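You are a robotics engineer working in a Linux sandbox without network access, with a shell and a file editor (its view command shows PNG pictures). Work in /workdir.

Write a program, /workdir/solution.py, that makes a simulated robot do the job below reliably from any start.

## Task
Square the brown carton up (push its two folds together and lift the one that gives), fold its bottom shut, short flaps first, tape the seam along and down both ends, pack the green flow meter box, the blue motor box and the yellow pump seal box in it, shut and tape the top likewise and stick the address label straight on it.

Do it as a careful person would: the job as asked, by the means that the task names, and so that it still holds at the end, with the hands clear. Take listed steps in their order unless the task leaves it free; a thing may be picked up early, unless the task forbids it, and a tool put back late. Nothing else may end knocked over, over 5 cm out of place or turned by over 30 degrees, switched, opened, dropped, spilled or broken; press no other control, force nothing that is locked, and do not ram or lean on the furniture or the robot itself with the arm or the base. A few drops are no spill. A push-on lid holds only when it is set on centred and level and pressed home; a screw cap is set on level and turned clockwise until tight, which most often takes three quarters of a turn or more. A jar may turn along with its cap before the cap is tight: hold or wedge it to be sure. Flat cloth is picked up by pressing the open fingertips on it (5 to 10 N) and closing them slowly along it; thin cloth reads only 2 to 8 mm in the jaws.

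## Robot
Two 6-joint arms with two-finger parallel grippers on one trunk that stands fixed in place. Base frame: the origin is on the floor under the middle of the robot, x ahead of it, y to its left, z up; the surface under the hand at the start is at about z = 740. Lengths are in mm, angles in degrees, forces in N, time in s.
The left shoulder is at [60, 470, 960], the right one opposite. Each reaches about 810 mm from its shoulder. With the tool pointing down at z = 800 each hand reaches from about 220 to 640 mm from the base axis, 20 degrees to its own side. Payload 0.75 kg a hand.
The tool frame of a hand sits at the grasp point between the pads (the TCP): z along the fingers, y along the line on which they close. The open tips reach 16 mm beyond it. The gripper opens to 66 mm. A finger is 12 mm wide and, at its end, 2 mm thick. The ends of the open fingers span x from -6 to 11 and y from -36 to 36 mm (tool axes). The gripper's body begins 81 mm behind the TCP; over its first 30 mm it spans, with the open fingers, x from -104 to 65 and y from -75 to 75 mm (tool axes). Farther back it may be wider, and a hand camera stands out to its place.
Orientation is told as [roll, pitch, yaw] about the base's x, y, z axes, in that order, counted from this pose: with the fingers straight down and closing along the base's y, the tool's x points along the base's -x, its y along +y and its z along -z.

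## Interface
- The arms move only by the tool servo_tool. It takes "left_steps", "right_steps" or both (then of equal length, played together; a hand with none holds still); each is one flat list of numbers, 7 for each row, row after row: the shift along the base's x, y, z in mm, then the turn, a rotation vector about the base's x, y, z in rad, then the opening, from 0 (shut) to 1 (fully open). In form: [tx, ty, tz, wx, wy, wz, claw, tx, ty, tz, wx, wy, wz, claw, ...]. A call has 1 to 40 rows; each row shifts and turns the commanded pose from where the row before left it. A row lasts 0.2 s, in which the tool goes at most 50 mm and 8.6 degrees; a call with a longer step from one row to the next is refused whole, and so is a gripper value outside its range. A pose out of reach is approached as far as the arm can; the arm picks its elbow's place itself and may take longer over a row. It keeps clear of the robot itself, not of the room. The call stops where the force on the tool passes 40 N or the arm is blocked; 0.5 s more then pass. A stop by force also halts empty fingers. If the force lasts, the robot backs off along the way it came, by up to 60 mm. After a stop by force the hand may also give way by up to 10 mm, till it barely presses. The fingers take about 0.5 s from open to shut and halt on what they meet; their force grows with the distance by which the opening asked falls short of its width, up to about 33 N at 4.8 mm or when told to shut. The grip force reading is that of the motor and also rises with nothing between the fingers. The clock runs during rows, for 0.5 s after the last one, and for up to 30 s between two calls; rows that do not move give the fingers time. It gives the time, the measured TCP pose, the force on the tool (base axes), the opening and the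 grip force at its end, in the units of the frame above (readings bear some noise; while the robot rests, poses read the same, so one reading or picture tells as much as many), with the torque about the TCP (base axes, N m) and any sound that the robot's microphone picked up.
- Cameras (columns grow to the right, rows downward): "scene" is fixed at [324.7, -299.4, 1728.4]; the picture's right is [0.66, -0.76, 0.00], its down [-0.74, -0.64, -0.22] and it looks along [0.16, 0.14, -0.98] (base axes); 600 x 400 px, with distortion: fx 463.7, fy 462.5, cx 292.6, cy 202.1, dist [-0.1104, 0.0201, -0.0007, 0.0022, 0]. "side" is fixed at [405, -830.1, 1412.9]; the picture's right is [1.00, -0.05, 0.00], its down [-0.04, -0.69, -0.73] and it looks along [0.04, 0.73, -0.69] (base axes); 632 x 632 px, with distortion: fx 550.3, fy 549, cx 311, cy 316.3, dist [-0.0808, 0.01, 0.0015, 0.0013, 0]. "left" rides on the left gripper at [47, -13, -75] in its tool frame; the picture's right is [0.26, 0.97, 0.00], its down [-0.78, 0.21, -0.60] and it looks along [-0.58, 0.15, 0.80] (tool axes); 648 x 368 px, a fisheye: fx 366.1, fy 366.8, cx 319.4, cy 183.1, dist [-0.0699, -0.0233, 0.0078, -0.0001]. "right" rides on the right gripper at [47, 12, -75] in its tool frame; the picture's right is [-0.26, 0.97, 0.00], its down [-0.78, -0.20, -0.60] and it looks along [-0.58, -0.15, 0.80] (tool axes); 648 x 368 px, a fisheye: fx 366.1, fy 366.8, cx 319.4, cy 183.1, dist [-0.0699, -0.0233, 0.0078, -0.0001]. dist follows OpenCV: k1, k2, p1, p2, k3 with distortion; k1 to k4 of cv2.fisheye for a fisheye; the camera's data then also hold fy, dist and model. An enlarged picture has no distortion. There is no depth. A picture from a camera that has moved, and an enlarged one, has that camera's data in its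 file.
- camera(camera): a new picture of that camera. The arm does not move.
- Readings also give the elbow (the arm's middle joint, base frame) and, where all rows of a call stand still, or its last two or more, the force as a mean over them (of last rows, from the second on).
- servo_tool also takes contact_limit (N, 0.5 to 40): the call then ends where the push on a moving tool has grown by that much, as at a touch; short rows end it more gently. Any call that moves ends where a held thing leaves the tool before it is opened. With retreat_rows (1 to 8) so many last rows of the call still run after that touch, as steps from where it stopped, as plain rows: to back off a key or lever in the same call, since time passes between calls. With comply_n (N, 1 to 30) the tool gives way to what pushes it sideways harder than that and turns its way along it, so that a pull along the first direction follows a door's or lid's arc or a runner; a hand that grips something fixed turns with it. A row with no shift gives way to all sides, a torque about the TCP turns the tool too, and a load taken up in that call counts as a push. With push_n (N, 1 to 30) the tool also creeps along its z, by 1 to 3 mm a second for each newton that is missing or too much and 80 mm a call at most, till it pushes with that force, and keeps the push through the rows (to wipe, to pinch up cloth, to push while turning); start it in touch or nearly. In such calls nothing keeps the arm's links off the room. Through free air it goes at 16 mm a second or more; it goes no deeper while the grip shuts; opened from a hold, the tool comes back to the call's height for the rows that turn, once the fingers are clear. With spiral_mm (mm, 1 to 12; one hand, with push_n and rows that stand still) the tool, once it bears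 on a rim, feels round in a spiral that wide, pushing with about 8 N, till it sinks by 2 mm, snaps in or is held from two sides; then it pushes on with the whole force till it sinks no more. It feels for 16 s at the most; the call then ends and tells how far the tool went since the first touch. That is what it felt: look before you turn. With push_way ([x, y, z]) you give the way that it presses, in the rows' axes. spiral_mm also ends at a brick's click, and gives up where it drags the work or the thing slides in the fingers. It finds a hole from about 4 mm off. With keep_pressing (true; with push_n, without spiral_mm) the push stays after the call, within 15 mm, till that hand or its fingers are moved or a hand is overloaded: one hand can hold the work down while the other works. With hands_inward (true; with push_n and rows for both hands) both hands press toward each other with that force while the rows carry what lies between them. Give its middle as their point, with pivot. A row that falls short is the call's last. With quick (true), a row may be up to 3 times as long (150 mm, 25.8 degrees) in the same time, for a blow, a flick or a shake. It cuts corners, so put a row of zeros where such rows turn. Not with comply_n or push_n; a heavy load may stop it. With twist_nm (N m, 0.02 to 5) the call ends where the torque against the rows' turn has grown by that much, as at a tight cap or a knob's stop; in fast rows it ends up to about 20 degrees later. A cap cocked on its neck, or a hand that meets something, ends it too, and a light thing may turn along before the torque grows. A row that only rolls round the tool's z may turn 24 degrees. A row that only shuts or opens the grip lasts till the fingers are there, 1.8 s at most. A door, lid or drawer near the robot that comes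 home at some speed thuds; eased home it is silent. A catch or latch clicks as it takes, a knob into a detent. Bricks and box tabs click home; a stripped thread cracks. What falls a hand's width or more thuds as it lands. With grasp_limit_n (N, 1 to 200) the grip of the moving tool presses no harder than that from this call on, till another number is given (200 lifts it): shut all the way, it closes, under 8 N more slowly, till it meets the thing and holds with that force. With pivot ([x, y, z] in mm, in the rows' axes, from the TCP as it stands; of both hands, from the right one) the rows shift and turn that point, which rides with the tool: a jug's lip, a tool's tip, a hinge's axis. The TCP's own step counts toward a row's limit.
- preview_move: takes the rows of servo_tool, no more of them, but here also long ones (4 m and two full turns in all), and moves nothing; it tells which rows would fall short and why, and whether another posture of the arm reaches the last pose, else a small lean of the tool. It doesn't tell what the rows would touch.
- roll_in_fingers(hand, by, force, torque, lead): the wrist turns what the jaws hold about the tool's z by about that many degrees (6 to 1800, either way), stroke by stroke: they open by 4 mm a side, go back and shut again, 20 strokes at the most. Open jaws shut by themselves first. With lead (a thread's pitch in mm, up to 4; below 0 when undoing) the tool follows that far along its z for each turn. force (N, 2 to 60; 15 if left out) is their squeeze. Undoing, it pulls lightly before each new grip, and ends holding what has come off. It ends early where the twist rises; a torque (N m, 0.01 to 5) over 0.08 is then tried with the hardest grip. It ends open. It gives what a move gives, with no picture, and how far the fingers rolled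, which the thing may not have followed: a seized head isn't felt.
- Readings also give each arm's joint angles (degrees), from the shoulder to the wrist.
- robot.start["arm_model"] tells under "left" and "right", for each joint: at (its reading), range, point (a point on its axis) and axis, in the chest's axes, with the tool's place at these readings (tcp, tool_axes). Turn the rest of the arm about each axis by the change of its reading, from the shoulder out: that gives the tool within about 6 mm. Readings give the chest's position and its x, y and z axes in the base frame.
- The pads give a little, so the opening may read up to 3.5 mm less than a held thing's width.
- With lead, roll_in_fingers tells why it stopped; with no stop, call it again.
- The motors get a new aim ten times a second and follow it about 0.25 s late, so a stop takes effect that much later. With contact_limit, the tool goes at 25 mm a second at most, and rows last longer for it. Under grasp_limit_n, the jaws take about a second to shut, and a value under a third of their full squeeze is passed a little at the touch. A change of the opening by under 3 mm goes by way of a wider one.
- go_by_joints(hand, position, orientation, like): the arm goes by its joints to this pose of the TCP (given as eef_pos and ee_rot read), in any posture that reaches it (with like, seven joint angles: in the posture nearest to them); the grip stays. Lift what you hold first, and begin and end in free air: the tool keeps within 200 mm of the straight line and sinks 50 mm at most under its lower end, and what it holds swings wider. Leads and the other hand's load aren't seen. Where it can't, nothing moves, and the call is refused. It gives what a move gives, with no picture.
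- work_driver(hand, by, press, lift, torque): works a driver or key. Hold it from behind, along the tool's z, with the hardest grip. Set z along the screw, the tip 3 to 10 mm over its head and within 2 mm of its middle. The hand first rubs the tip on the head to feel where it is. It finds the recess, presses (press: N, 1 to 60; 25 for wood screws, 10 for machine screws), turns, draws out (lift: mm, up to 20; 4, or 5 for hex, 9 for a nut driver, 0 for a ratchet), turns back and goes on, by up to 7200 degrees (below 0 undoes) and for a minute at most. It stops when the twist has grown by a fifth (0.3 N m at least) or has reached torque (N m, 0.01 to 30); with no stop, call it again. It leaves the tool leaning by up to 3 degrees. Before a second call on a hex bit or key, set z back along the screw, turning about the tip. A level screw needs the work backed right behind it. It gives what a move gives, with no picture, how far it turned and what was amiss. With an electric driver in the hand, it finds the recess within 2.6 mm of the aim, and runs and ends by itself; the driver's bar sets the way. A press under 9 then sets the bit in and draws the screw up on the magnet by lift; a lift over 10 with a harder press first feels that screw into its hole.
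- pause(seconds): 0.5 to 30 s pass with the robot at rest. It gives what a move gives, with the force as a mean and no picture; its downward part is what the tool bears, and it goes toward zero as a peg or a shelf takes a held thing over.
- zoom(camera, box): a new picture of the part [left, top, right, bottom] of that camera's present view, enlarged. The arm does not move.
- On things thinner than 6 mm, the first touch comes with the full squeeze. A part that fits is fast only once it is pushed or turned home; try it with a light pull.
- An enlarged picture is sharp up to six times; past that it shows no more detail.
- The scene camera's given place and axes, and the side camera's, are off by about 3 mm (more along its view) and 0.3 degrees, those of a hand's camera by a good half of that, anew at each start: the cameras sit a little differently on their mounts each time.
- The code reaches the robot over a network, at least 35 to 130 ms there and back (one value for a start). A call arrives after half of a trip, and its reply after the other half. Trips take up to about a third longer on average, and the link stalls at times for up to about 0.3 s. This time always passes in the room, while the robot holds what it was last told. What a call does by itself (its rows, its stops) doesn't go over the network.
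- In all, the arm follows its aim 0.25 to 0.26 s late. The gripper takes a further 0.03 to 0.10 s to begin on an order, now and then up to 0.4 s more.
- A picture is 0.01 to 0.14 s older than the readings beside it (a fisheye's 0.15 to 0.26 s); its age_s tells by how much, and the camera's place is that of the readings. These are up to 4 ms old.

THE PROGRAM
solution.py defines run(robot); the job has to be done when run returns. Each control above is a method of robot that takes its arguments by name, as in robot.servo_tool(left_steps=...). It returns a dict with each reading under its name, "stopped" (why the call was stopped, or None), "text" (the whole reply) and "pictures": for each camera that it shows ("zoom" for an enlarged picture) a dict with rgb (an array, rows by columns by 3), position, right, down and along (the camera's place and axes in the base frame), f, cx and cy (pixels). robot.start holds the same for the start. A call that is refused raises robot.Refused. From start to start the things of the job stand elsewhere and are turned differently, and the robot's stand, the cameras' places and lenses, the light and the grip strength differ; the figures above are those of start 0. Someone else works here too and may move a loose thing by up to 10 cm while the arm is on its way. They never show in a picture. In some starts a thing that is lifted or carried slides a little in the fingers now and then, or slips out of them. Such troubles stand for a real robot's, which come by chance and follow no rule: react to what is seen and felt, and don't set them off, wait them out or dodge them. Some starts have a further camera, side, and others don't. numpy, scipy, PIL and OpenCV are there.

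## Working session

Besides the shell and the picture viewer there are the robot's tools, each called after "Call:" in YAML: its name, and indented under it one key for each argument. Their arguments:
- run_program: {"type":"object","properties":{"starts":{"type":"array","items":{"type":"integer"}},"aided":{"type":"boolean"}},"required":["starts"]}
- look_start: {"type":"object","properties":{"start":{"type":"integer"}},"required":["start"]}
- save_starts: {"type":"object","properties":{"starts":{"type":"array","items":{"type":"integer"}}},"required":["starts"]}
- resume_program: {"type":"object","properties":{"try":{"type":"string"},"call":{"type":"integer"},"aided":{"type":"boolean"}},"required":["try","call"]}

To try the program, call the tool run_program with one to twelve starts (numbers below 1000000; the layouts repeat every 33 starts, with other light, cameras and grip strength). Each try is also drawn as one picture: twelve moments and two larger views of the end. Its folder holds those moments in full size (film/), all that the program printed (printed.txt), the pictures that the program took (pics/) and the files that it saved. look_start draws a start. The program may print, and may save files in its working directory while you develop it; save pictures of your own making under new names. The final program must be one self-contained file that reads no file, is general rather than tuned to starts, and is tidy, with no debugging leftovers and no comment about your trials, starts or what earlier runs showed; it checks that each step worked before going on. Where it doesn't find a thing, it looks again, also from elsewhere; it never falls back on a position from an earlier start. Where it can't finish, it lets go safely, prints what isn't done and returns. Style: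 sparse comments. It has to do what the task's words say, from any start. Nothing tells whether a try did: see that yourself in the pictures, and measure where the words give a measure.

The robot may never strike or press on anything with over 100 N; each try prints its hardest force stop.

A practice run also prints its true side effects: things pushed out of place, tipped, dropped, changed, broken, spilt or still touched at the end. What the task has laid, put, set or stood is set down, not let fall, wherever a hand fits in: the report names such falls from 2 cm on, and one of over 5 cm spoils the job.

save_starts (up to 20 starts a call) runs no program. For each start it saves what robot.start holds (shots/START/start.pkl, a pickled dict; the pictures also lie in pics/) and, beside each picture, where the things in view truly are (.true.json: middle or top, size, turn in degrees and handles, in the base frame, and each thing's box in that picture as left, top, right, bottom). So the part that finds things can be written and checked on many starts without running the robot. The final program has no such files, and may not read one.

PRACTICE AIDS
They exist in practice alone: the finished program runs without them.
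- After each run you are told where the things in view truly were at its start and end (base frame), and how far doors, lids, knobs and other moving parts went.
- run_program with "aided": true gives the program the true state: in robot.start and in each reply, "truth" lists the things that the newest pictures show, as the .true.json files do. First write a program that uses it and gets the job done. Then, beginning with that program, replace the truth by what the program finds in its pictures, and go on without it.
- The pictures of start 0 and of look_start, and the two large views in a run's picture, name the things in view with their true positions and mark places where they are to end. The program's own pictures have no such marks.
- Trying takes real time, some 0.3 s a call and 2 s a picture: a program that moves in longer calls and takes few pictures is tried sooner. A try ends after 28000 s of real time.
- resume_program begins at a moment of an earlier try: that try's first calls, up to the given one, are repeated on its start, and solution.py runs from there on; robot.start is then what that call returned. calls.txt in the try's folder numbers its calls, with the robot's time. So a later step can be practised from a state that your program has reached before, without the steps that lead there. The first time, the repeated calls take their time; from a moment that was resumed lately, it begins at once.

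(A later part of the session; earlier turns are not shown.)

```bash
cd /workdir; cat src/d_things.py src/e_eyes.py; cat dev.py; cat rl
```

```text
# ---------------------------------------------------------------- the things

LONG, SHORT, CARD, FLAP = 105.0, 80.0, 3.5, 81.5     # half the inner length and width, thickness, flap length
LONG_HINGE, SHORT_HINGE = 50.5, 47.2                 # above the middle of the walls
FLAT = 2.3                                           # the angle between the walls of the flat carton
BOXES = {"green": (95.0, 48.0, 38.0), "yellow": (75.0, 52.0, 28.0), "blue": (50.0, 50.0, 40.0)}
LABEL, FEEDER_TOP = (100.0, 76.0), TABLE + 75
ROLL, ROLLER, HANDLE = vec(36.5, 9.5, 0), vec(141.5, -50.5, 0), vec(-90.5, -17, 0)
PLATFORM = Block(Pose((-115, 0, 700)), (600, 1400, 270))
BACK = Block(Pose((665, 0, TABLE), turn(Y, 20)) @ Pose((50, 0, 140)), (100, 2000, 280))
TABLE_TOP = Block(Pose((700, 0, TABLE - 100)), (1000, 3000, 200))


def carton(shear=0, upper=(0, 0, 0, 0), lower=(0, 0, 0, 0)):
    """Outer faces about the middle of the walls. Flaps, inward from upright: +v, far, -v, near; None leaves one out."""
    side = vec(sin(shear), cos(shear), 0) * SHORT
    corners = [side - X * LONG, side + X * LONG, X * LONG - side, -X * LONG - side]
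    quads = []
    for i, (a, b) in enumerate(zip(corners, corners[1:] + corners[:1])):
        along = unit(b - a)
        out = np.cross(Z, along)
        hinge = SHORT_HINGE if i % 2 else LONG_HINGE
        quads.append(vec(a - Z * hinge, b - Z * hinge, b + Z * hinge, a + Z * hinge) + out * CARD)
        for up, angle in ((Z, upper[i]), (-Z, lower[i])):
            if angle is not None:
                flap, face = (up * cos(angle) - out * sin(angle)) * FLAP, out * cos(angle) + up * sin(angle)
                c, d = a + along * 2, b - along * 2
                quads.append(vec(c, d, d + flap, c + flap) + up * hinge + face * CARD)
    return np.array(quads)


def panels(pose, flaps):
    """The walls and upper flaps as blocks, thickened outward."""
    blocks = []
    for quad in pose.world(carton(0, flaps, (None,) * 4)):
        along, up = quad[1] - quad[0], quad[3] - quad[0]
        R = axes(np.cross(along, up), up)
        blocks.append(Block(Pose(quad.mean(0) - R[:, 2] * (20 - CARD), R), (norm(along), norm(up), 40)))
    return blocks


def lying(base, angle):
    """The middle of a carton that lies on the wall whose middle is over base, its bottom flaps toward -v."""
    return base @ Pose((SHORT * cos(angle), 0, CARD + SHORT * sin(angle)), turn(X, 90))


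def disc(middle, radius, height):
    ring = vec(*[(cos(a), sin(a), 0) for a in range(0, 361, 20)]) * radius + middle
    up = Z * height / 2
    sides = [(a - up, b - up, b + up, a + up) for a, b in zip(ring, ring[1:])]
    return vec(*sides, *[(middle + s, *(ring[i:i + 3] + s)) for i in range(0, 18, 2) for s in (up, -up)])


GUN = [(disc(ROLL + Z * 26, 36, 2), "red"), (cuboid((125, 24, 28), HANDLE), "red"), (disc(ROLL, 53, 50), "tape")]


def gun_model(pose):
    return [(pose.world(quads), colour) for quads, colour in GUN]


def box_model(colour, size, x):
    return [(level(x[0], x[1], TABLE + size[2] / 2, x[2]).world(cuboid(size)), colour)]


def lying_model(x):
    return [(lying(level(x[0], x[1], TABLE, x[2]), x[3]).world(carton(90 - x[3])), "brown")]


def label_model(x):
    return [(level(*x).world(cuboid((*LABEL, 0))[:1]), "white")]


def best_fit(views, model, guesses, spread, **options):
    return max((fit(views, model, guess, spread, **options) for guess in guesses), key=lambda f: f.share * f.length)


def each_and_all(views):
    return [views] + [[view] for view in views] * (len(views) > 1)


def find_box(views, colour, near=None, anywhere=True):
    """The box as a Block, whichever face it lies on, or None."""
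    a, b, c = BOXES[colour]
    if near:
        found = fit(views, lambda x: box_model(colour, near.size, x), (*near.pose.p[:2], near.pose.yaw), (20, 20, 20))
        if found.share > 0.7 and found.length > 90:
            return Block(level(*found.x[:2], near.pose.p[2], found.x[2]), near.size)
    for some in each_and_all(views) * anywhere:
        for _, middle, _, yaw in [p for p in blobs(some, colour, TABLE + c * 0.7, 7) if 500 < p[0] < 14000][:2]:
            fits = [(best_fit(views, lambda x: box_model(colour, size, x),
                              [(*middle, yaw + d) for d in (0, 30, 60, 90, 120, 150)], (20, 20, 25)), size, bonus)
                    for size, bonus in (((a, b, c), 0.1), ((a, c, b), 0), ((b, c, a), 0))]
            found, size, _ = max(fits, key=lambda f: f[0].share + f[2])
            if found.share > 0.55 and found.length > 90:
                return Block(level(*found.x[:2], TABLE + size[2] / 2, found.x[2]), size)
    return None


def find_flat(views):
    """x, y, yaw and wall angle of the flat carton, or None."""
    for some in each_and_all(views):
        for _, middle, _, yaw in [p for p in blobs(some, "brown", TABLE + 8, 3) if p[0] > 25000][:1]:
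            yaws = [wrap(yaw + d + 70, 180) - 70 for d in (0, -15, 15, 90)]
            guesses = [(middle[0] - 80 * cos(a), middle[1] - 80 * sin(a), a, FLAT) for a in yaws]
            found = best_fit(views, lying_model, guesses, (40, 40, 20, 0.5), spans=(50, 40, 30, 20, 12, 7, 4))
            if found.share > 0.55 and found.length > 450:
                return found.x
    return None


def find_gun(views):
    for some in each_and_all(views):
        for _, middle, _, _ in [p for p in blobs(some, "red", TABLE + 56, 3) if p[0] > 1500 and p[2][0] < 100][:2]:
            guesses = [(*(middle - (turn(Z, a) @ ROLL)[:2]), a) for a in range(-60, 61, 15)]
            found = best_fit(views, lambda x: gun_model(level(x[0], x[1], TABLE + 29, x[2])), guesses, (20, 20, 15))
            pose = level(found.x[0], found.x[1], TABLE + 29, found.x[2])
            handle = seen(views, "red", pose.world(grid(np.arange(-140, -35, 10), [HANDLE[1]], 14)))
            if found.share > 0.45 and np.nansum(handle) > 2.5:
                return pose
    return None


def find_label(views):
    """The label on its feeder, with u pointing into the feeder, or None."""
    for some in each_and_all(views):
        for _, middle, _, yaw in [p for p in blobs(some, "white", FEEDER_TOP, 9) if 4000 < p[0] < 10500][:3]:
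            found = best_fit(views, label_model, [(*middle, FEEDER_TOP, yaw + d) for d in (0, 90)], (15, 15, 0.5, 15))
            if found.share > 0.6 and found.length > 200:
                return level(*found.x[:3], wrap(found.x[3], 180))
    return None


def find_edge(views):
    """The x of the table's near edge: the last long straight border before the plain top."""
    xs = np.arange(196, 380, 2)
    points = grid(xs, np.arange(-760, 360, 8), TABLE)
    steps = []
    for view in views:
        uv = view.project(points)
        light = np.where(sample(view.clear, uv) > 0.5, sample(view.light, uv), np.nan)
        steps.append(np.abs(np.log(light[4:] / light[:-4])))
    steps = np.hstack(steps)
    count = np.isfinite(steps).sum(1)
    share = (np.nan_to_num(steps) > 0.12).sum(1) / np.maximum(count, 40)
    border = np.flatnonzero(share > max(0.45, 0.7 * share.max()))
    return float(xs[border[-1]]) + 2 if len(border) else None


# ---------------------------------------------------------------- looking and finding the way

class Eyes(Arms):
    def __init__(self, robot):
        super().__init__(robot)
        self.mounts = {name: np.zeros(6) for name in robot.start["pictures"]}
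        self.greys = {}
        self.things = {}

    def placed(self, view, mount, error=None):
        if view.name not in HANDS:
            return view.told @ nudge(mount)
        arm = getattr(self, view.name)
        return arm.fk(view.q + arm.bias(view.levers, error)) @ view.lens @ nudge(mount)

    def view(self, name):
        view = View(name, self.robot.camera(camera=name)["pictures"][name], self.greys.get(name))
        for arm in self.both:
            if arm.hand == name:
                view.q, view.levers, view.lens = arm.q, arm.levers(arm.q), arm.fk(arm.q).inverse() @ view.told
        view.pose = self.placed(view, self.mounts[name])
        for arm in self.both:
            tool, joints, _ = arm.chain(arm.actual)
            for part in fingers(arm.width) + BODY * (name != arm.hand):
                view.hide(tool.world(part))
            for ends in (joints[1:3], joints[2:4]) * (name != arm.hand):
                view.hide(np.vstack([cuboid((66, 66, 66), end).reshape(-1, 3) for end in ends]))
        return view

    def look(self, *arms):
        return [self.view(name) for name in [*sorted(set(self.mounts) - set(HANDS)), *(arm.hand for arm in arms)]]

    def obstacles(self, *without):
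        return [PLATFORM, BACK] + [block for name, block in self.things.items() if name not in without]

    def room(self, arm, route, blocks):
        """The least gap that the hand keeps on its way through these joint angles."""
        cloud, gap = arm.cloud(), 1e3
        for q0, q1 in zip(route, route[1:]):
            for q in np.linspace(q0, q1, int(np.abs(q1 - q0).max() / 4) + 2)[1:]:
                gap = min(gap, clearance(arm.fk(q).world(cloud), blocks))
        return gap

    @staticmethod
    def fits(arm, pose, blocks, width=JAW, bend=1):
        """The gap that the hand has at this pose; far below zero where the arm does not reach."""
        q = arm.ik(pose, bend)
        if q is None or arm.stretch(pose) > REACH - 8 or abs(q[4]) < 15 or arm.slack(q) < 3:
            return -1e3
        return clearance(pose.world(arm.cloud(width)), blocks)

    def route(self, arm, goal, *without):
        """Joint angles that lead to the goal, over the things and clear of the other hand."""
        start, other = arm.joints, self.right if arm is self.left else self.left
        blocks = self.obstacles(*without) + [TABLE_TOP, Block(other.pose @ Pose((-28, 0, -110)), (190, 160, 250))]
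        need = min(20, *(clearance(arm.fk(q).world(arm.cloud()), blocks) - 4 for q in (start, goal)))
        ups = [[arm.ik(arm.lean(arm.fk(q) + Z * up), np.sign(q[4])) for up in (70, 150, 240)] for q in (start, goal)]
        routes = [[]] + [[q] for pair in zip(*ups) for q in pair] + [list(pair) for pair in zip(*ups)]
        routes += [[a, REST * (1, 1, 1, 1, np.sign(goal[4]), 1), b] for a, b in zip(*ups)]
        best = None
        for via in (r for r in routes if all(q is not None for q in r)):
            gap = self.room(arm, [start] + via + [goal], blocks)
            if gap >= need:
                return via + [goal]
            best = max(best or (gap, via), (gap, via), key=lambda r: r[0])
        if best[0] < min(need, 0):
            raise Trouble("the %s hand has no free way to %s" % (arm.hand, arm.fk(goal).p.round()))
        return best[1] + [goal]

    def travel(self, left=None, right=None, without=(), **options):
        routes = {}
        for arm, aim in zip(self.both, (left, right)):
            if aim:
                goal = arm.ik(arm.lean(aim.pose, REACH), np.sign(arm.joints[4]))
                if goal is None:
                    raise Trouble("the %s hand cannot reach %s" % (arm.hand, aim.pose.p.round()))
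                routes[arm] = self.route(arm, goal, *without)
                arm.opening = arm.opening if aim.width is None else aim.width
        self.sweep(routes, **options)

    def send(self, arm, aim, *without, **options):
        self.travel(**{arm.hand: aim}, without=without, **options)

    def rest(self, *arms):
        self.sweep({arm: self.route(arm, REST) for arm in arms or self.both})

    def outlooks(self, arm, target, count):
        """Postures on the arm's own side, as unlike as can be, in which its camera faces the target."""
        found = []
        for x, y, z, roll in itertools.product((230, 330, 430, 530), (100, 220, 340), (980, 1070, 1160),
                                               (-70, -35, 0, 35, 70)):
            eye = vec(x, -70 - arm.side * y, z)
            along = unit(target - eye)
            pose = Pose(eye, turn(along, roll) @ axes(along, -Z)) @ arm.lens.inverse()
            q, cloud = arm.ik(pose), pose.world(arm.cloud())
            if q is None or q[4] < 20 or np.abs(q[3::2]).max() > 115 or q[1] < -30 or norm(target - eye) > 560:
                continue
            own_side = (-arm.side * (cloud[:, 1] + 70)).min() > 25
            if own_side and cloud[:, 2].min() > self.skyline() + 50 and cloud[:, 0].max() < 640:
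                found.append(q)
        chosen = [arm.joints]
        while found and len(chosen) <= count:
            chosen.append(max(found, key=lambda q: min(norm((q - c) * (1.5, 1.5, 1.5, 1, 1, 0.5)) for c in chosen)))
        tour = chosen[:1]
        while len(tour) < len(chosen):
            tour.append(min((q for q in chosen if not any(q is t for t in tour)), key=lambda q: norm(q - tour[-1])))
        return tour[1:]

    def skyline(self):
        return max([TABLE + 95] + [block.pose.p[2] + block.size[2] / 2 for block in self.things.values()])

    def search(self, finder, where, what):
        """What the finder makes of the fixed cameras' pictures, else of the hands' from several places."""
        views = self.look()
        found = finder(views)
        for arm in sorted(self.both, key=lambda a: norm(a.shoulder - where)) if found is None else ():
            for q in self.outlooks(arm, where, 3):
                self.sweep({arm: self.route(arm, q)})
                found = finder([self.view(arm.hand)] + views)
                if found is not None:
                    break
            self.rest(arm)
            if found is not None:
                return found
            views = self.look()
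        found = finder(views) if found is None else found
        if found is None:
            raise Trouble("cannot find " + what)
        return found

    def calibrate(self, views, flat, boxes):
        """Finds the errors of the arms and of the cameras' mounts that make all views of the things agree."""
        spread = {name: [1.5] * 3 + [0.2] * 3 + [2, 1, 1, 3.5, 3, 3.5] + [2] * 4 if name in HANDS
                  else [3, 3, 6, 0.3, 0.3, 0.3] for name in self.mounts}
        ends = np.cumsum([4 + 3 * len(boxes)] + [len(s) for s in spread.values()])
        part = {name: slice(a, b) for name, a, b in zip(spread, ends, ends[1:])}

        def model(x):
            return lying_model(x) + [box_model(colour, box.size, x[4 + 3 * i:])[0]
                                     for i, (colour, box) in enumerate(boxes.items())]

        def placed(x, view):
            return self.placed(view, *np.split(x[part[view.name]], [6]))

        guess = np.r_[flat, [n for box in boxes.values() for n in (*box.pose.p[:2], box.pose.yaw)]]
        found = fit(views, model, np.r_[guess, np.zeros(ends[-1] - ends[0])],
                    [10, 10, 2, 0.1] + [10, 10, 5] * len(boxes) + sum(spread.values(), []),
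                    (60, 45, 34, 24, 16, 10, 6, 5, 4), placed)
        if found.share < 0.75:
            return False
        for name in self.mounts:
            self.mounts[name] = found.x[part[name]][:6]
            self.greys[name] = tuple(np.median([v.grey[i] for v in views if v.name == name], 0) for i in (0, 1))
        for arm in self.both:
            arm.error = found.x[part[arm.hand]][6:]
            arm.anchor()
        return found
import sys,os,glob,pickle,time,traceback
sys.path.insert(0,'/workdir')
os.environ.setdefault('OMP_NUM_THREADS','1')
import numpy as np, cv2
import main
from main import *
np.set_printoptions(precision=1,suppress=True,linewidth=200)
def I(v): return ' '.join('%.0f'%x for x in np.ravel(v))
def log(*a):
    with open('log.txt','a') as f: print(*a,file=f)
class Proxy:
    def __init__(s,r): s.r=r; s.n=0; s.last=r.start; s.truth={}; s.fresh={}; s.t=r.start['t']; s.hook=None
    def __getattr__(s,k):
        if k in('Refused','start'): return getattr(s.r,k)
        def f(**kw):
            s.n+=1; o=getattr(s.r,k)(**kw)
            if 'left_width' in o: s.last=o; s.t=o['t']
            s.fresh={t['name'].replace('brown carton ','').replace('brown carton','C'):t for t in o.get('truth',[])}; s.truth.update(s.fresh)
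            return o
        return f
def key(L): return np.array([L['t'],*L['left_eef_pos'],*L['right_eef_pos']])
def slim(v):
    w=copy.copy(v); w.maps={}; w.hue=w.strength=w.light=None; w.clear=v.clear.astype(np.uint8); return w
def fat(w):
    v=View(w.name,w.data,w.grey); v.__dict__.update({k:x for k,x in w.__dict__.items() if x is not None and k!='maps'}); v.clear=w.clear.astype(np.float32); return v
def true_gun(T,w):
    g=T['red tape gun']; d=unit(np.array(g['centre'])-g['handles'][0]); z=unit(w-d*(w@d)); x=turn(z,-10.4)@d
    return Pose(g['centre'],np.column_stack([x,np.cross(z,x),z]))
class DevMixin:
    quiet=False
    def tstr(s):
        T=s.robot.fresh; o=[]
        if 'C' in T and 'back wall' in T:
            c=(np.array(T['C']['centre'])+T['back wall']['centre'])/2; o.append(f"c {I(c)} y{T['C']['yaw']:.0f} t{T['C']['tilt']}")
        elif 'C' in T: o.append(f"C {I(T['C']['centre'])} y{T['C']['yaw']:.0f}")
        for k in sorted(T):
            if 'now' in T[k] and (('flap' in k and abs(T[k]['now'])>2) or k=='left wall'): o.append(''.join(w[0] for w in k.split()[:2])+'=%.0f'%T[k]['now'])
        if 'red tape gun' in T and s.right in s.held and s.held[s.right][0]=='gun' and 'C' in T and 'back wall' in T and T['red tape gun']['tilt']>60:
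            B=level(*c,wrap(T['C']['yaw']+30,180)-30); E=s.right.pose@s.held[s.right][1].pose; G=true_gun(T,E.w)
            f=lambda G,B:I([*(B.local(G(*ROLLER))-(0,0,TOP)),np.degrees(np.arctan2(G.u@B.u,-G.u[2])),np.degrees(np.arcsin(G.w[2]))])
            o=[x for x in o if not x.endswith('=90') and x[:2]!='lw']+['G',f(G,B),'est',f(E,s.carton)]
        return ' '.join(o)
    def play(s,tracks,**o):
        goal={a:a.fk(t[-1][0]) for a,t in tracks.items()}
        try: ok=super().play(tracks,**o)
        finally:
            st=sys._getframe(1)
            while st.f_back and st.f_code.co_name in('move','go','glide','fly','sweep','travel','send','grip','touch','rest','play'): st=st.f_back
            log(f"#{s.robot.n} {s.robot.t:.0f}s {st.f_code.co_name}:{st.f_lineno}",*[f"{a.hand[0].upper()} {I(goal[a].p)} e {I(a.pose.p-goal[a].p)} r{norm(between(goal[a].R,a.pose.R)):.0f} w{a.width:.0f} f{norm(vec(*s.robot.last[a.hand+'_force'])):.0f}"+(f" F {I(tracks[a][-1][2])}" if norm(tracks[a][-1][2]) else '')+' |' for a in tracks],s.tstr(),'STOP '+s.robot.last['stopped'][:150] if s.robot.last['stopped'] else '',*re.findall('heard.*',s.robot.last['text']))
        return ok
    def view(s,name):
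        v=super().view(name); os.makedirs('views',exist_ok=True)
        v.est=dict(carton=s.carton,flaps=getattr(s,'flaps',None),right=s.right.pose,left=s.left.pose,held={a.hand:h for a,h in s.held.items()})
        pickle.dump((slim(v),s.robot.fresh),open(f'views/{s.robot.n:03d}_{name}.pkl','wb')); return v
    def mark(s,name):
        s.wait(.5); r=s.robot; s.robot=None
        pickle.dump((s.__dict__,r.n,name),open('/workdir/st/'+'_'.join('%.1f'%x for x in key(r.last))+'.pk2','wb')); s.robot=r
        log('MARK',name,r.n,'t %.0f'%r.t)
    @classmethod
    def begin(cls,robot):
        r=Proxy(robot)
        if robot.start['t']==0: return cls(r),None
        f=min(glob.glob('/workdir/st/*.pk2'),key=lambda f:np.abs(np.array([float(x) for x in os.path.basename(f)[:-4].split('_')])-key(robot.start)).sum())
        s=cls.__new__(cls); s.__dict__,r.n,name=pickle.load(open(f,'rb')); s.robot=r; log('RESUME',name,f,key(robot.start)); return s,name
def views_of(run,lo=0,hi=999):
    V=[]; T={}
    for f in sorted(glob.glob(f'/workdir/runs/{run}/views/*.pkl')):
        if lo<=int(os.path.basename(f)[:3])<=hi:
            w,t=pickle.load(open(f,'rb')); v=fat(w); v.n=int(os.path.basename(f)[:3]); v.truth=t; V.append(v); T.update(t)
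    return V,T
def draw(v,M=(),box=None,rad=200,size=400,mask=True):
    im=v.data['rgb'][:,:,::-1].copy(); k=1; o=np.zeros(2)
    if mask: im[v.clear<.5]=(im[v.clear<.5]*.6+(70,0,0)).astype(np.uint8)
    if box is not None:
        c=v.project(np.array([box],float))[0]; r=rad*v.data['f']/norm(np.array(box)-v.pose.p); k=size/(2*r); o=c-r
        im=cv2.warpAffine(im,np.array([[k,0,-k*o[0]],[0,k,-k*o[1]]]),(size,size),flags=cv2.INTER_CUBIC)
    for Q,_ in M:
        for poly in v.project(rims(Q)).reshape(len(Q),-1,2): cv2.polylines(im,[((poly-o)*k*8).astype(np.int32)],True,(255,0,255),1,cv2.LINE_AA,3)
    return im
from lib import sheet
#!/bin/bash
# rl run start [grep]
r=${1:-$(ls /workdir/runs | tail -1 | cut -d_ -f1)}
for d in /workdir/runs/${r}_start${2:-*}; do echo "== $(basename $d)"; grep -E -- "${3:-.}" $d/log.txt | cut -c1-${W:-220}; done
```

```bash
cd /workdir; cat src/f_boxes.py src/h_flaps.py src/j_job.py
```

```text
# ---------------------------------------------------------------- the small boxes

SLOTS = {"green": (48, 41), "blue": (-34, 41), "yellow": (38, -41)}     # in the carton, along and across its seam
FLOOR = 4 - SHORT_HINGE
SHARED = Block(Pose((300, 0, TABLE)), (190, 390, 200))                  # where both hands reach
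Carry = namedtuple("Carry", "arm grasp place opening")


def grasps(size):
    """Tool poses, in a box's own frame, that hold it by two sides near its top."""
    for yaw, (along, across) in zip((0, 90, 180, 270), (size[:2], size[1::-1]) * 2):
        for pitch, back in itertools.product((6, 14, 22, 30, 38, 46), np.arange(0, along / 2 - 15, 13)):
            if across < JAW - 10:
                yield tips(vec(-back * cos(yaw), -back * sin(yaw), size[2] / 2 - 17), down(yaw, pitch)).pose


def pitch_of(grasp):
    return float(np.degrees(np.arccos(-grasp.w[2])))


def girth(box, grasp):
    return float(np.abs(grasp.v) @ box.size)


class Packer(Eyes):
    def see_box(self, colour, views):
        near = self.things.pop(colour, None)
        where = near.pose.p if near else vec(420, 100, TABLE)
        self.things[colour] = find_box(views, colour, near) or self.search(
            lambda some: find_box(some, colour), where, "the %s box" % colour)
        return self.things[colour]

    def options(self, arm, colour, box=None, blocks=None):
        """The grasps that the hand has room for, each with its merit."""
        box, blocks = box or self.things[colour], blocks or self.obstacles(colour)
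        found = [(min(self.fits(arm, box.pose @ grasp + Z * up, blocks) for up in (0, 35)), grasp)
                 for grasp in grasps(box.size)]
        return [(min(gap, 12) - abs(pitch_of(grasp) - 20) / 8 - norm(grasp(0, 0, TIP)[:2]) / 12, grasp)
                for gap, grasp in found if gap > -2]

    def gettable(self, colour, box, *without):
        """Whether the left hand gets at the box there once the carton stands."""
        blocks = self.obstacles(colour, *without) + [self.work_block()]
        return any(merit > 2 for merit, _ in self.options(self.left, colour, box, blocks))

    def pressing(self, arm, points, width, name):
        """Aims that keep the fingertips on a thing as they go through these points, as far as the hand gets."""
        best = []
        for tilt, swing in ((8, 0), (16, 0), (24, 0), (32, 0), (32, 25), (42, 30), (42, -30), (42, 0), (52, 35), (52, -35)):
            aims = []
            for point in points:
                aim = tips(point, down(heading(point - arm.shoulder) + swing * arm.side, tilt), width)
                if min(self.fits(arm, aim.pose + Z * up, self.obstacles(name), width) for up in (0, 40)) < 5:
                    break
                aims.append(aim)
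            best = max(best, aims, key=len)
        return best

    def slide(self, ways, force):
        """Presses the fingertips on a thing and takes it along their ways."""
        def aims(i, up=0, press=0):
            return {hand: Aim(way[i].pose + Z * up, way[i].width, -Z * press) for hand, way in ways.items()}

        self.glide(**aims(0, 15), within=3)
        self.move(**series([aims(0), aims(0, 0, force)]), speed=60)
        pulls = {hand: [Aim(b.pose, b.width, force * (0.4 * shift / max(norm(shift), 3) - Z))
                        for a, b in zip(way, way[1:]) for shift in [b.pose.p - a.pose.p]] for hand, way in ways.items()}
        self.move(**pulls, speed=60, rate=20)
        self.move(**aims(-1, 0, force * 0.8))
        self.glide(**series([aims(-1, 3), aims(-1, 50)]))

    def pull(self, colour):
        """Slides a box that no hand can grip to where one can. False if there is no such way."""
        box, blocks = self.things[colour], self.obstacles(colour)
        need = min(8, clearance(box.points(), blocks) - 1)
        for length, way in itertools.product((60, 90, 120, 40), (180, 160, 200, 140, 220, 120, 240, 90, 270)):
            path = [Block(box.pose + turn(Z, way) @ X * d, box.size) for d in np.linspace(0, length, 5)]
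            if min(clearance(b.points(), blocks) for b in path) < need or path[-1].pose.p[0] < self.edge + 50:
                continue
            if all(any(self.options(arm, colour, b) for arm in self.both) for b in path[-2:]):
                for arm in self.both:
                    aims = self.pressing(arm, [b.pose(0, 0, b.size[2] / 2 + 3) for b in path], 0, colour)
                    if len(aims) == len(path):
                        self.send(arm, Aim(aims[0].pose + Z * 40, 0))
                        if norm(self.see_box(colour, self.look()).pose.p - box.pose.p) < 8:
                            self.slide({arm.hand: aims}, 5)
                            self.things[colour] = path[-1]
                        self.rest(arm)
                        return True
        return False

    def plan_parking(self, colour, zones, for_right=False):
        """A move that takes the box out of the zones; the next one to be packed, to where the right hand gets at it."""
        box, blocks = self.things[colour], self.obstacles(colour)
        ways = sorted(((score, arm, grasp) for arm in self.both for score, grasp in self.options(arm, colour)),
                      key=lambda way: -way[0])
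        handy = [grasp for grasp in grasps(box.size) if 20 < pitch_of(grasp) < 32 and norm(grasp(0, 0, TIP)[:2]) < 1]
        later, first = blocks + [self.work_block()], colour == next(c for c in SLOTS if not self.packed(c))
        spots = []
        for x, y in itertools.product(np.arange(self.edge + 40, 540, 18), np.arange(-100, 335, 18)):
            for twist in (0, -20, 20):
                place = level(x, y, box.pose.p[2], heading(vec(x, y, 0) - self.right.shoulder) + twist)
                points = Block(place, box.size).points()
                if clearance(points, blocks[2:]) > (14 if for_right else 28):
                    cost = norm(place.p - box.pose.p) + abs(twist) + 4000 * (clearance(points, zones) < 0)
                    if first:
                        room = max(self.fits(self.right, place @ grasp, later) for grasp in handy)
                        cost += 1000 if room < 12 else 8 * max(0, 25 - room)
                    spots.append((cost + 500 * (not first and SHARED.gap(points) < 0), place))
        for cost, spot in sorted(spots, key=lambda s: s[0]):
            if for_right and cost >= 1000:
                break
            for (_, arm, grasp), twist in itertools.product(ways, (0, 180, 90, 270) if box.size[0] < JAW else (0, 180)):
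                place = spot @ level(0, 0, 0, twist)
                if min(self.fits(arm, place @ grasp + Z * up, blocks) for up in (0, 50)) > 8:
                    parked = Block(place, box.size)
                    if (for_right or self.gettable(colour, parked) if cost < 4000
                            else arm is self.right and self.options(self.left, colour, parked)):
                        return Carry(arm, grasp, place, JAW)
                    break
        return None

    def plan_packing(self, colour):
        box, (u, v) = self.things[colour], SLOTS[colour]
        blocks = self.obstacles(colour, "carton")[2:] + panels(self.carton, self.flaps)
        best = (-1e3, None)
        for score, grasp in self.options(self.right, colour):
            opening, facing = girth(box, grasp) + 9, heading(grasp.w * np.sign(u))
            for du, dv, roll, lean in itertools.product((-6, 0, 6), (-5, 0, 5), (14, 20), (22, 26, 30)):
                dip = (pitch_of(grasp) - lean) * np.sign(u)
                if abs(dip) > 13:
                    continue
                R = turn(X, roll * np.sign(v)) @ turn(Y, dip) @ turn(Z, -facing)
                place = self.carton @ Pose((u + du, v + dv, FLOOR + np.abs(R[2]) @ box.size / 2), R)
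                gap = min(self.fits(self.right, place @ grasp + Z * up, blocks, opening) for up in (0, 30))
                gap = min(gap, clearance(Block(place, box.size).points(), blocks), 9)
                merit = gap + score / 3 - abs(dip) / 6 + dv * np.sign(v) / 4
                if gap > -4 and merit > best[0]:
                    best = (merit, Carry(self.right, grasp, place, opening))
        return best[1]

    def pick(self, colour, arm, grasp):
        """Takes the box up. False if it was not where it had been seen, or did not come."""
        box = self.things[colour]
        pose = box.pose @ grasp
        back = -unit(pose.w * (1, 1, 0)) * (40 + 1.5 * pitch_of(grasp))
        hovers = [pose + Z * up + back * k for up in (65, 100, 150) for k in (1, 0.5, 0)]
        hover = max(hovers, key=lambda p: min(self.fits(arm, p, self.obstacles()), 18))
        self.send(arm, Aim(hover, JAW))
        views = self.look(arm)
        now = self.see_box(colour, views)
        if (now.size != box.size).any() or norm(now.pose.p - box.pose.p) > 12 or abs(now.pose.yaw - box.pose.yaw) % 345 > 10:
            return False
        now = self.things[colour] = find_box(views[-1:], colour, now, False) or now
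        pose = now.pose @ grasp
        self.fly(arm, [Aim(Pose((*pose.p[:2], hover.p[2]), pose.R)), Aim(pose + Z * 30)], within=2.5)
        self.go(arm, Aim(pose), speed=70)
        if abs(self.grip(arm, 0) + 1.5 - girth(box, grasp)) > 5:
            self.grip(arm, JAW)
            self.fly(arm, Aim(pose + Z * 60))
            return False
        del self.things[colour]
        arm.take_up(grasp.local(Block(Pose(NONE), box.size).points()))
        self.held[arm] = colour, Block(grasp.inverse(), box.size)
        self.fly(arm, Aim(pose + Z * 35), speed=80)
        return True

    def put(self, arm, place, opening, height=35):
        colour, box = self.held[arm]
        pose = place @ box.pose.inverse()
        self.send(arm, Aim(pose + Z * height))
        self.fly(arm, Aim(pose + Z * min(height, 70)), within=2.5)
        self.go(arm, [Aim(pose + Z * 10), Aim(pose, None, -Z * 2)], speed=70)
        self.release(arm, opening)
        self.things[colour] = Block(level(*place.p[:2], box.size[2] / 2 + TABLE + 7 * (height > 50), place.yaw), box.size)
        self.fly(arm, [Aim(pose + Z * 30), Aim(pose + Z * max(height - 20, 60))], speed=100)

    def release(self, arm, opening):
        self.grip(arm, opening)
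        self.held.pop(arm, None)
        arm.take_up()

    def carry(self, colour, plan, height=35):
        if not self.pick(colour, plan.arm, plan.grasp):
            self.rest(plan.arm)
            return False
        self.put(plan.arm, plan.place, plan.opening, height)
        return True

    def first_parking(self, zones, but=None):
        colours = [c for c in BOXES if c != but and not self.packed(c) and (
            clearance(self.things[c].points(), zones) < -6
            or self.carton is None and not self.gettable(c, self.things[c], "carton", *BOXES))]
        plans = [(colour, plan) for colour in colours for plan in [self.plan_parking(colour, zones)] if plan]
        return colours, min(plans, key=lambda p: p[1].arm is self.right, default=None)

    def clear_space(self, zones):
        for _ in range(12):
            views = self.look()
            for colour in BOXES:
                self.see_box(colour, views)
            in_the_way, move = self.first_parking(zones)
            if not in_the_way:
                return
            stuck = [c for c in in_the_way if not any(self.options(arm, c) for arm in self.both)]
            if not move and any(map(self.pull, stuck)):
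                continue
            move = move or self.first_parking(zones + [SHARED])[1]
            if not move:
                break
            self.carry(*move)
            self.rest(move[1].arm)
        raise Trouble("the boxes stay in the way")

    def packed(self, colour):
        if self.carton is None:
            return False
        inside = np.abs(self.carton.local(self.things[colour].pose.p))
        return inside[0] < LONG and inside[1] < SHORT

    def pack(self, colour):
        for _ in range(8):
            self.see_box(colour, self.look())
            if self.packed(colour):
                return
            plan = self.plan_packing(colour)
            if plan:
                self.carry(colour, plan, 190)
            else:
                plan = self.plan_parking(colour, [self.work_block()], for_right=True)
                around = [self.work_block(), SHARED, Block(self.things[colour].pose, (220, 220, 100))]
                move = (colour, plan) if plan else self.first_parking(around, colour)[1]
                if not move:
                    if self.pull(colour):
                        continue
                    break
                plan = move[1]
                self.carry(*move)
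            self.rest(plan.arm)
        raise Trouble("the %s box does not get into the carton" % colour)

# ---------------------------------------------------------------- the flaps

PIVOT = 23.0     # the carton is turned over about a line this far below the middle of its walls


def short_flap(box, side, angle, force=0, gap=0, up=0):
    """Shut fingertips on the near (side -1) or far (side 1) short flap."""
    inward, reach = -box.u * side, np.interp(angle, (0, 90, 140), (64, 56, 38))
    lean = np.interp(angle, (0, 60, 110), (-5, 5, 15)) if side > 0 else np.interp(angle, (90, 120), (25, 15))
    normal = Z * sin(angle) - inward * cos(angle)
    point = box(LONG * side, 12 * side, SHORT_HINGE + up) + (inward * sin(angle) + Z * cos(angle)) * reach
    return tips(point + normal * (CARD + 2 + gap), turn(np.cross(inward, Z), lean) @ down(box.yaw + 90 * side, 14), 0,
                -normal * force)


def over_shorts(box, up, force=0):
    return tips(box(0, -23, SHORT_HINGE + up), down(box.yaw + 79, 8), JAW, -Z * force)


def flap_edge(box, side, angle, push=0, press=0, up=0, back=0):
    """The slanted side of level fingers on the edge of the left (side 1) or right (side -1) long flap."""
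    R = down(box.yaw + (-56 if side > 0 else 116), np.interp(angle, (0, 45, 62), (98, 88, 78)))
    point = box(-36 * side, (SHORT + back - FLAP * sin(angle)) * side, LONG_HINGE + FLAP * cos(angle) + CARD * sin(angle) + up)
    return tips(point + R @ (-14, 0, 25), R, 0, -box.v * side * push - Z * press)


def long_flap(box, side, angle, push=0, press=0, gap=0, up=0):
    """Shut fingertips on the face of a long flap."""
    normal = box.v * side * cos(angle) + Z * sin(angle)
    point = box(-28 * side, (SHORT - 62 * sin(angle)) * side, LONG_HINGE + 62 * cos(angle) + up) + normal * (CARD + 4 + gap)
    R = down(box.yaw - 56, 47) if side > 0 else down(box.yaw + 95, 36)
    return tips(point, R, 0, -box.v * side * push - Z * press)


def on_longs(where, box, *step, **place):
    return dict(left=where(box, 1, *step, **place), right=where(box, -1, *step, **place))


def over_seam(box, up=0, width=None, force=0, aside=0):
    """A fingertip on either long flap."""
    return tips(box(-45, aside - 4, LONG_HINGE + CARD + 4 + up), down(box.yaw - 27, 42), width, -Z * force)


def beside_seam(box, up=0, force=0, aside=0):
    return tips(box(5, 52 + aside, LONG_HINGE + CARD + 4 + up), down(box.yaw - 66, 50), 20, -Z * force)


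def inside_flap(box, side, angle, push=0, press=0, gap=0, up=0):
    """Shut fingers against the inner side of a long flap's edge."""
    R = down(box.yaw - 48, 42 + angle / 5) if side > 0 else down(box.yaw + 85, 30 + angle / 10)
    point = box(0, (SHORT + FLAP * sin(angle) - 13 - gap) * side, LONG_HINGE + FLAP * cos(angle) + up)
    return tips(point + R[:, 2] * 20, R, 0, box.v * side * push - Z * press)


def squeeze(box, angle, up, force=0, gap=0):
    """Both hands on the long walls: the left's shut tips are a pivot, the right's open ones turn the carton."""
    roll, middle = turn(box.v, 25 - angle), box(0, 0, up - PIVOT)
    R = turn(roll @ box.u, -25 * cos(angle)) @ roll @ axes(box.v, box.u)
    return dict(left=tips(middle + box.v * (SHORT + CARD + 4 + gap), down(box.yaw - 60, 50), 0, -box.v * force),
                right=tips(middle - box.v * (SHORT + CARD + 2 + gap), R, JAW, box.v * force))


class Folder(Opener):
    @property
    def upright(self):
        return self.carton.p[2] < TABLE + 2 * LONG_HINGE

    def stand(self, pose, flaps):
        self.carton, self.flaps = pose, tuple(flaps)
        points = pose.local(pose.world(carton(0, flaps, (None,) * 4).reshape(-1, 3)))
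        low, high = np.r_[points.min(0)[:2], TABLE - pose.p[2]], points.max(0)
        self.things["carton"] = Block(pose @ Pose((low + high) / 2), high - low)

    def see_carton(self, *arms):
        lower, height = ((90,) if self.upright else (0,)) * 4, self.carton.p[2]

        def model(x):
            return [(level(x[0], x[1], height, x[2]).world(carton(x[3], x[4:], lower)), "brown")]

        def finder(views):
            guess = (*self.carton.p[:2], self.carton.yaw, self.shear, *self.flaps)
            found = fit(views + [self.view(arm.hand) for arm in arms], model, guess, (20, 20, 8, 2, 4, 4, 4, 4),
                        (40, 28, 18, 12, 7, 4, 4))
            return found.x if found.share > 0.6 and found.length > 300 else None

        x = self.search(finder, self.carton.p, "the carton")
        self.shear = x[3]
        self.stand(level(x[0], x[1], height, x[2]), x[4:])

    def fold_shorts(self):
        box, last = self.carton, 128 if self.upright else 140

        def both(angle, force=0, **place):
            return dict(left=short_flap(box, -1, angle, force, **place), right=short_flap(box, 1, angle, force, **place))

        self.travel(**both(0, gap=25, up=60))
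        self.glide(**both(0, gap=18), within=3)
        for angle, force in ((0, 1.5), (15, 4), (35, 4.5), (60, 4.5), (90, 5), (115, 6), (last, 7)):
            self.move(**both(angle, force), speed=70)
        self.wait(6)
        self.move(**series([both(115, 2), both(90, gap=30)]), speed=100)
        self.glide(**both(90, gap=115))
        self.stand(box, (self.flaps[0], 80, self.flaps[2], 80))

    def crease_longs(self):
        """Bends the long flaps in by their edges, the first while the right hand holds the short ones down."""
        box, (left, right) = self.carton, self.both
        steps = ((0, 0, 1), (8, 2.5, 4), (18, 2.5, 4), (30, 2, 4), (42, 2, 4), (52, 1.5, 4.5), (62, 1, 4.5))
        self.send(left, flap_edge(box, 1, 0, up=50, back=30))
        self.send(right, over_shorts(box, 115))
        self.glide(flap_edge(box, 1, 0, up=15), over_shorts(box, 40), within=3)
        self.go(right, over_shorts(box, -1, 3), speed=60)
        for step in steps[:5]:
            self.go(left, flap_edge(box, 1, *step), speed=60)
        self.fly(right, [Aim(over_shorts(box, 115).pose - box.v * 10), Aim(over_shorts(box, 130).pose - box.v * 80)])
        for step in steps[5:]:
            self.go(left, flap_edge(box, 1, *step), speed=60)
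        self.fly(right, [flap_edge(box, -1, 0, up=50, back=20), flap_edge(box, -1, 0, up=15)], within=3)
        for step in steps:
            self.go(right, flap_edge(box, -1, *step), speed=60)
        self.wait(2)
        self.glide(**series([on_longs(flap_edge, box, 38, up=5), on_longs(flap_edge, box, 28, up=22, back=10),
                             on_longs(long_flap, box, 30, gap=35, up=25)]), speed=100)
        self.stand(box, (32, 86, 32, 86))

    def press_longs(self):
        box = self.carton
        self.glide(**on_longs(long_flap, box, 32, gap=15), within=3)
        for step in ((32, 1, 1), (44, 1.5, 2), (56, 2, 4), (68, 1.5, 6), (80, 1, 6.5), (90, 0, 7.5)):
            self.move(**on_longs(long_flap, box, *step), speed=60)
        self.wait(3)
        self.glide(**series([on_longs(long_flap, box, 65), on_longs(long_flap, box, 45, gap=25),
                             on_longs(long_flap, box, 30, gap=45, up=20)]), speed=90)
        self.stand(box, (52, 86, 52, 86))

    def fold_longs(self):
        self.crease_longs()
        self.press_longs()

    def shut(self):
        for fold in (self.fold_shorts, self.fold_longs):
            self.rest()
            self.see_carton()
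            fold()
        self.rest()
        self.see_carton()

    def turn_over(self):
        self.rest()
        self.see_carton()
        box, drop = self.carton, FLAP - CARD - 2 * PIVOT
        self.travel(**squeeze(box, 0, 40, gap=60))
        self.glide(**squeeze(box, 0, 0, gap=14), within=3)
        self.move(**series([squeeze(box, 0, 0), squeeze(box, 0, 0, 15)]), speed=40)
        for angle, up in ((0, 25), (10, 50), (45, 66), (90, 66), (135, 58), (170, 28), (184, -8), (184, -drop - 2)):
            self.move(**squeeze(box, angle, up, 15), speed=70, rate=33)
        self.move(**squeeze(box, 184, -drop))
        self.glide(**series([squeeze(box, 184, -drop, gap=15), squeeze(box, 184, 0, gap=45)]), speed=80)
        self.shear = -self.shear
        self.stand(box + Z * (CARD - FLAP), (0, 0, 0, 0))
        self.rest()
        self.see_carton()

    def splay(self):
        """Bends the long flaps outward, so that a hand fits between them."""
        box = self.carton

        def both(*step, **place):
            return on_longs(inside_flap, box, *step, **place)

        self.travel(**both(0, gap=10, up=55))
        self.glide(**both(0, gap=12), within=3)
        for step in ((0, 1, 0), (12, 4, 2), (28, 4, 3), (44, 3, 3), (52, 2.5, 3)):
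            self.move(**both(*step), speed=60)
        self.glide(**series([both(28, gap=10), both(20, gap=10, up=60)]), speed=100)
        self.stand(box, (-29, 0, -29, 0))
        self.rest()
        self.see_carton()

    def unsplay(self):
        box = self.carton

        def both(*step, **place):
            return on_longs(long_flap, box, *step, **place)

        start = min(self.flaps[0], self.flaps[2])
        self.travel(**both(start, gap=45, up=20))
        self.glide(**both(start, gap=18), within=3)
        for step in ((start, 1), (-10, 3), (10, 3.5, 1)):
            self.move(**both(*step), speed=60)
        self.glide(**series([both(-5, gap=15), both(-5, gap=40, up=40)]), speed=100)
        self.stand(box, (0, 0, 0, 0))

# ---------------------------------------------------------------- the job

class Job(Taper):
    def __init__(self, robot):
        super().__init__(robot)
        self.held, self.carton, self.shear = {}, None, 0.0

    def lay_label(self, pose):
        self.label = pose
        self.things["label"] = Block(pose, (*LABEL, 4))
        self.things["feeder"] = Block(pose @ Pose((33, 0, -37.5)), (120, 122, 75))

    def survey(self):
        self.things["unknown"] = Block(Pose((500, 0, TABLE + 40)), (600, 2000, 80))
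        self.rest()
        middle = vec(430, -200, TABLE)

        def steepest(views):
            return [max(views, key=lambda view: -unit(middle - view.pose.p)[2])]

        flat = self.search(lambda views: find_flat(steepest(views)), middle, "the carton")
        views = self.look()
        boxes = {colour: box for colour in BOXES for box in [find_box(steepest(views), colour)] if box}
        middle = (level(flat[0], flat[1], TABLE, flat[2]) @ MIDDLE).p
        tours = {self.left: self.outlooks(self.left, middle + Y * 100, 7), self.right: self.outlooks(self.right, middle + Y * 40, 7)}
        for stops in zip(*tours.values()):
            self.sweep({arm: self.route(arm, q) for arm, q in zip(tours, stops)})
            self.wait(0.5)
            views += [self.view(hand) for hand in HANDS]
        found = self.calibrate(views, flat, boxes)
        if not found:
            raise Trouble("the cameras' pictures do not agree")
        for view in views:
            view.pose = self.placed(view, self.mounts[view.name])
        self.rest()
        self.base, self.angle = level(*found.x[:2], TABLE, found.x[2]), FLAT
        self.see_lying(FLAT)
        self.edge = find_edge(steepest(views)) or 290.0
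        self.lay_gun(self.search(find_gun, vec(440, -580, TABLE), "the tape gun"))
        self.lay_label(self.search(find_label, vec(540, 130, FEEDER_TOP), "the label"))
        for colour in BOXES:
            self.see_box(colour, self.look())
        del self.things["unknown"]

    def pack_all(self):
        self.splay()
        for colour in SLOTS:
            self.pack(colour)
        self.see_carton()
        self.unsplay()

    def steps(self):
        return [("finding the things", self.survey), ("making room", self.line_up), ("squaring the carton", self.square_up),
                ("standing it up", self.stand_up), ("shutting the bottom", self.shut), ("taping the bottom", self.tape),
                ("turning it over", self.turn_over), ("packing", self.pack_all), ("shutting the top", self.shut),
                ("taping the top", self.tape), ("sticking the label on", self.stick_label)]


def run(robot):
    job = Job(robot)
    steps = job.steps()
    for i, (_, step) in enumerate(steps):
        try:
            step()
        except (Trouble, robot.Refused) as trouble:
            print("%s. Not done: %s." % (trouble, ", ".join(name for name, _ in steps[i:])))
            return
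```

```bash
cd /workdir; W=230 ./rl 072 27; ls runs/072_start27; cat runs/072_start27/calls.txt | tail -20 | cut -c1-250
```

```text
== 072_start27
RESUME shut1 /workdir/st/260.2_314.3_585.8_1045.6_315.3_-589.6_1045.4.pk2 [ 260.2  314.4  585.6 1045.3  315.6 -589.6 1045.4]
#167 266s take_gun:1605 R 463 -540 854 e -1 0 -2 r0 w66 f4 | c 398 -130 871 y147 t90 bb=51 lb=88 lw=88 
#170 268s take_gun:1610 R 464 -540 814 e -1 1 -1 r0 w66 f6 | c 398 -130 871 y147 t90 bb=51 lb=88 lw=88 
#171 268s take_gun:1611 R 464 -540 804 e -0 -0 1 r0 w66 f4 | c 398 -130 871 y147 t90 bb=51 lb=88 lw=88 
#172 270s take_gun:1612 R 464 -540 764 e -0 -2 2 r0 w66 f8 | c 398 -130 871 y147 t90 bb=51 lb=88 lw=88 
#173 271s take_gun:1613 R 464 -540 764 e 1 -1 1 r0 w22 f8 | c 398 -130 871 y147 t90 bb=51 lb=88 lw=88 
#174 272s take_gun:1619 R 464 -540 789 e 0 0 2 r1 w22 f16 | c 398 -130 871 y147 t90 bb=51 lb=88 lw=88 
#175 274s take_gun:1620 R 464 -540 854 e 0 0 1 r0 w22 f12 | c 398 -130 871 y147 t90 bb=51 lb=88 lw=88 
#176 277s tape:1660 R 526 -205 1140 e -29 -309 -101 r160 w0 f9 | c 398 -130 871 y147 t90 bb=51 fb=51 lb=88 lw=88 STOP stopped in row 11 (right hand): the held thing left the tool; the commanded pose is now the measured one heard: 
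Traceback (most recent call last):
  File "solution.py", line 20, in run
    try: f()
         ~^^
  File "/workdir/main.py", line 1660, in tape
    self.send(right, roller(far + 35, 30, 13), speed=150)
    ~~~~~~~~~^^^^^^^^^^^^^^^^^^^^^^^^^^^^^^^^^^^^^^^^^^^^
  File "/workdir/main.py", line 812, in send
    self.travel(**{arm.hand: aim}, without=without, **options)
    ~~~~~~~~~~~^^^^^^^^^^^^^^^^^^^^^^^^^^^^^^^^^^^^^^^^^^^^^^^
  File "/workdir/main.py", line 809, in travel
    self.sweep(routes, **options)
    ~~~~~~~~~~^^^^^^^^^^^^^^^^^^^
  File "/workdir/main.py", line 399, in sweep
    self.play({arm: track + track[-1:] * (n - len(track)) for arm, track in tracks.items()})
    ~~~~~~~~~^^^^^^^^^^^^^^^^^^^^^^^^^^^^^^^^^^^^^^^^^^^^^^^^^^^^^^^^^^^^^^^^^^^^^^^^^^^^^^^
  File "/workdir/dev.py", line 45, in play
    try: ok=super().play(tracks,**o)
            ~~~~~~~~~~~~^^^^^^^^^^^^
  File "/workdir/main.py", line 334, in play
    raise Slipped("a thing slipped out of the fingers")
main.Slipped: a thing slipped out of the fingers
calls.txt
film
film.png
log.txt
pics
printed.txt
solution.py
views
159 247.8 s servo_tool
160 248.6 s servo_tool
161 252.1 s pause
162 254.3 s servo_tool
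163 258.9 s servo_tool
164 258.9 s camera
165 259.0 s camera
166 260.2 s pause
167 265.8 s servo_tool
168 265.8 s camera
169 265.9 s camera
170 267.6 s servo_tool
171 268.4 s servo_tool
172 269.6 s servo_tool
173 270.9 s servo_tool
174 272.3 s servo_tool
175 273.9 s servo_tool
176 277.0 s servo_tool
177 277.1 s camera
178 277.1 s camera
```

```bash
cd /workdir; ./mk; cp devsol.py solution.py; echo label > stop.txt
```

```text
(no output)
```

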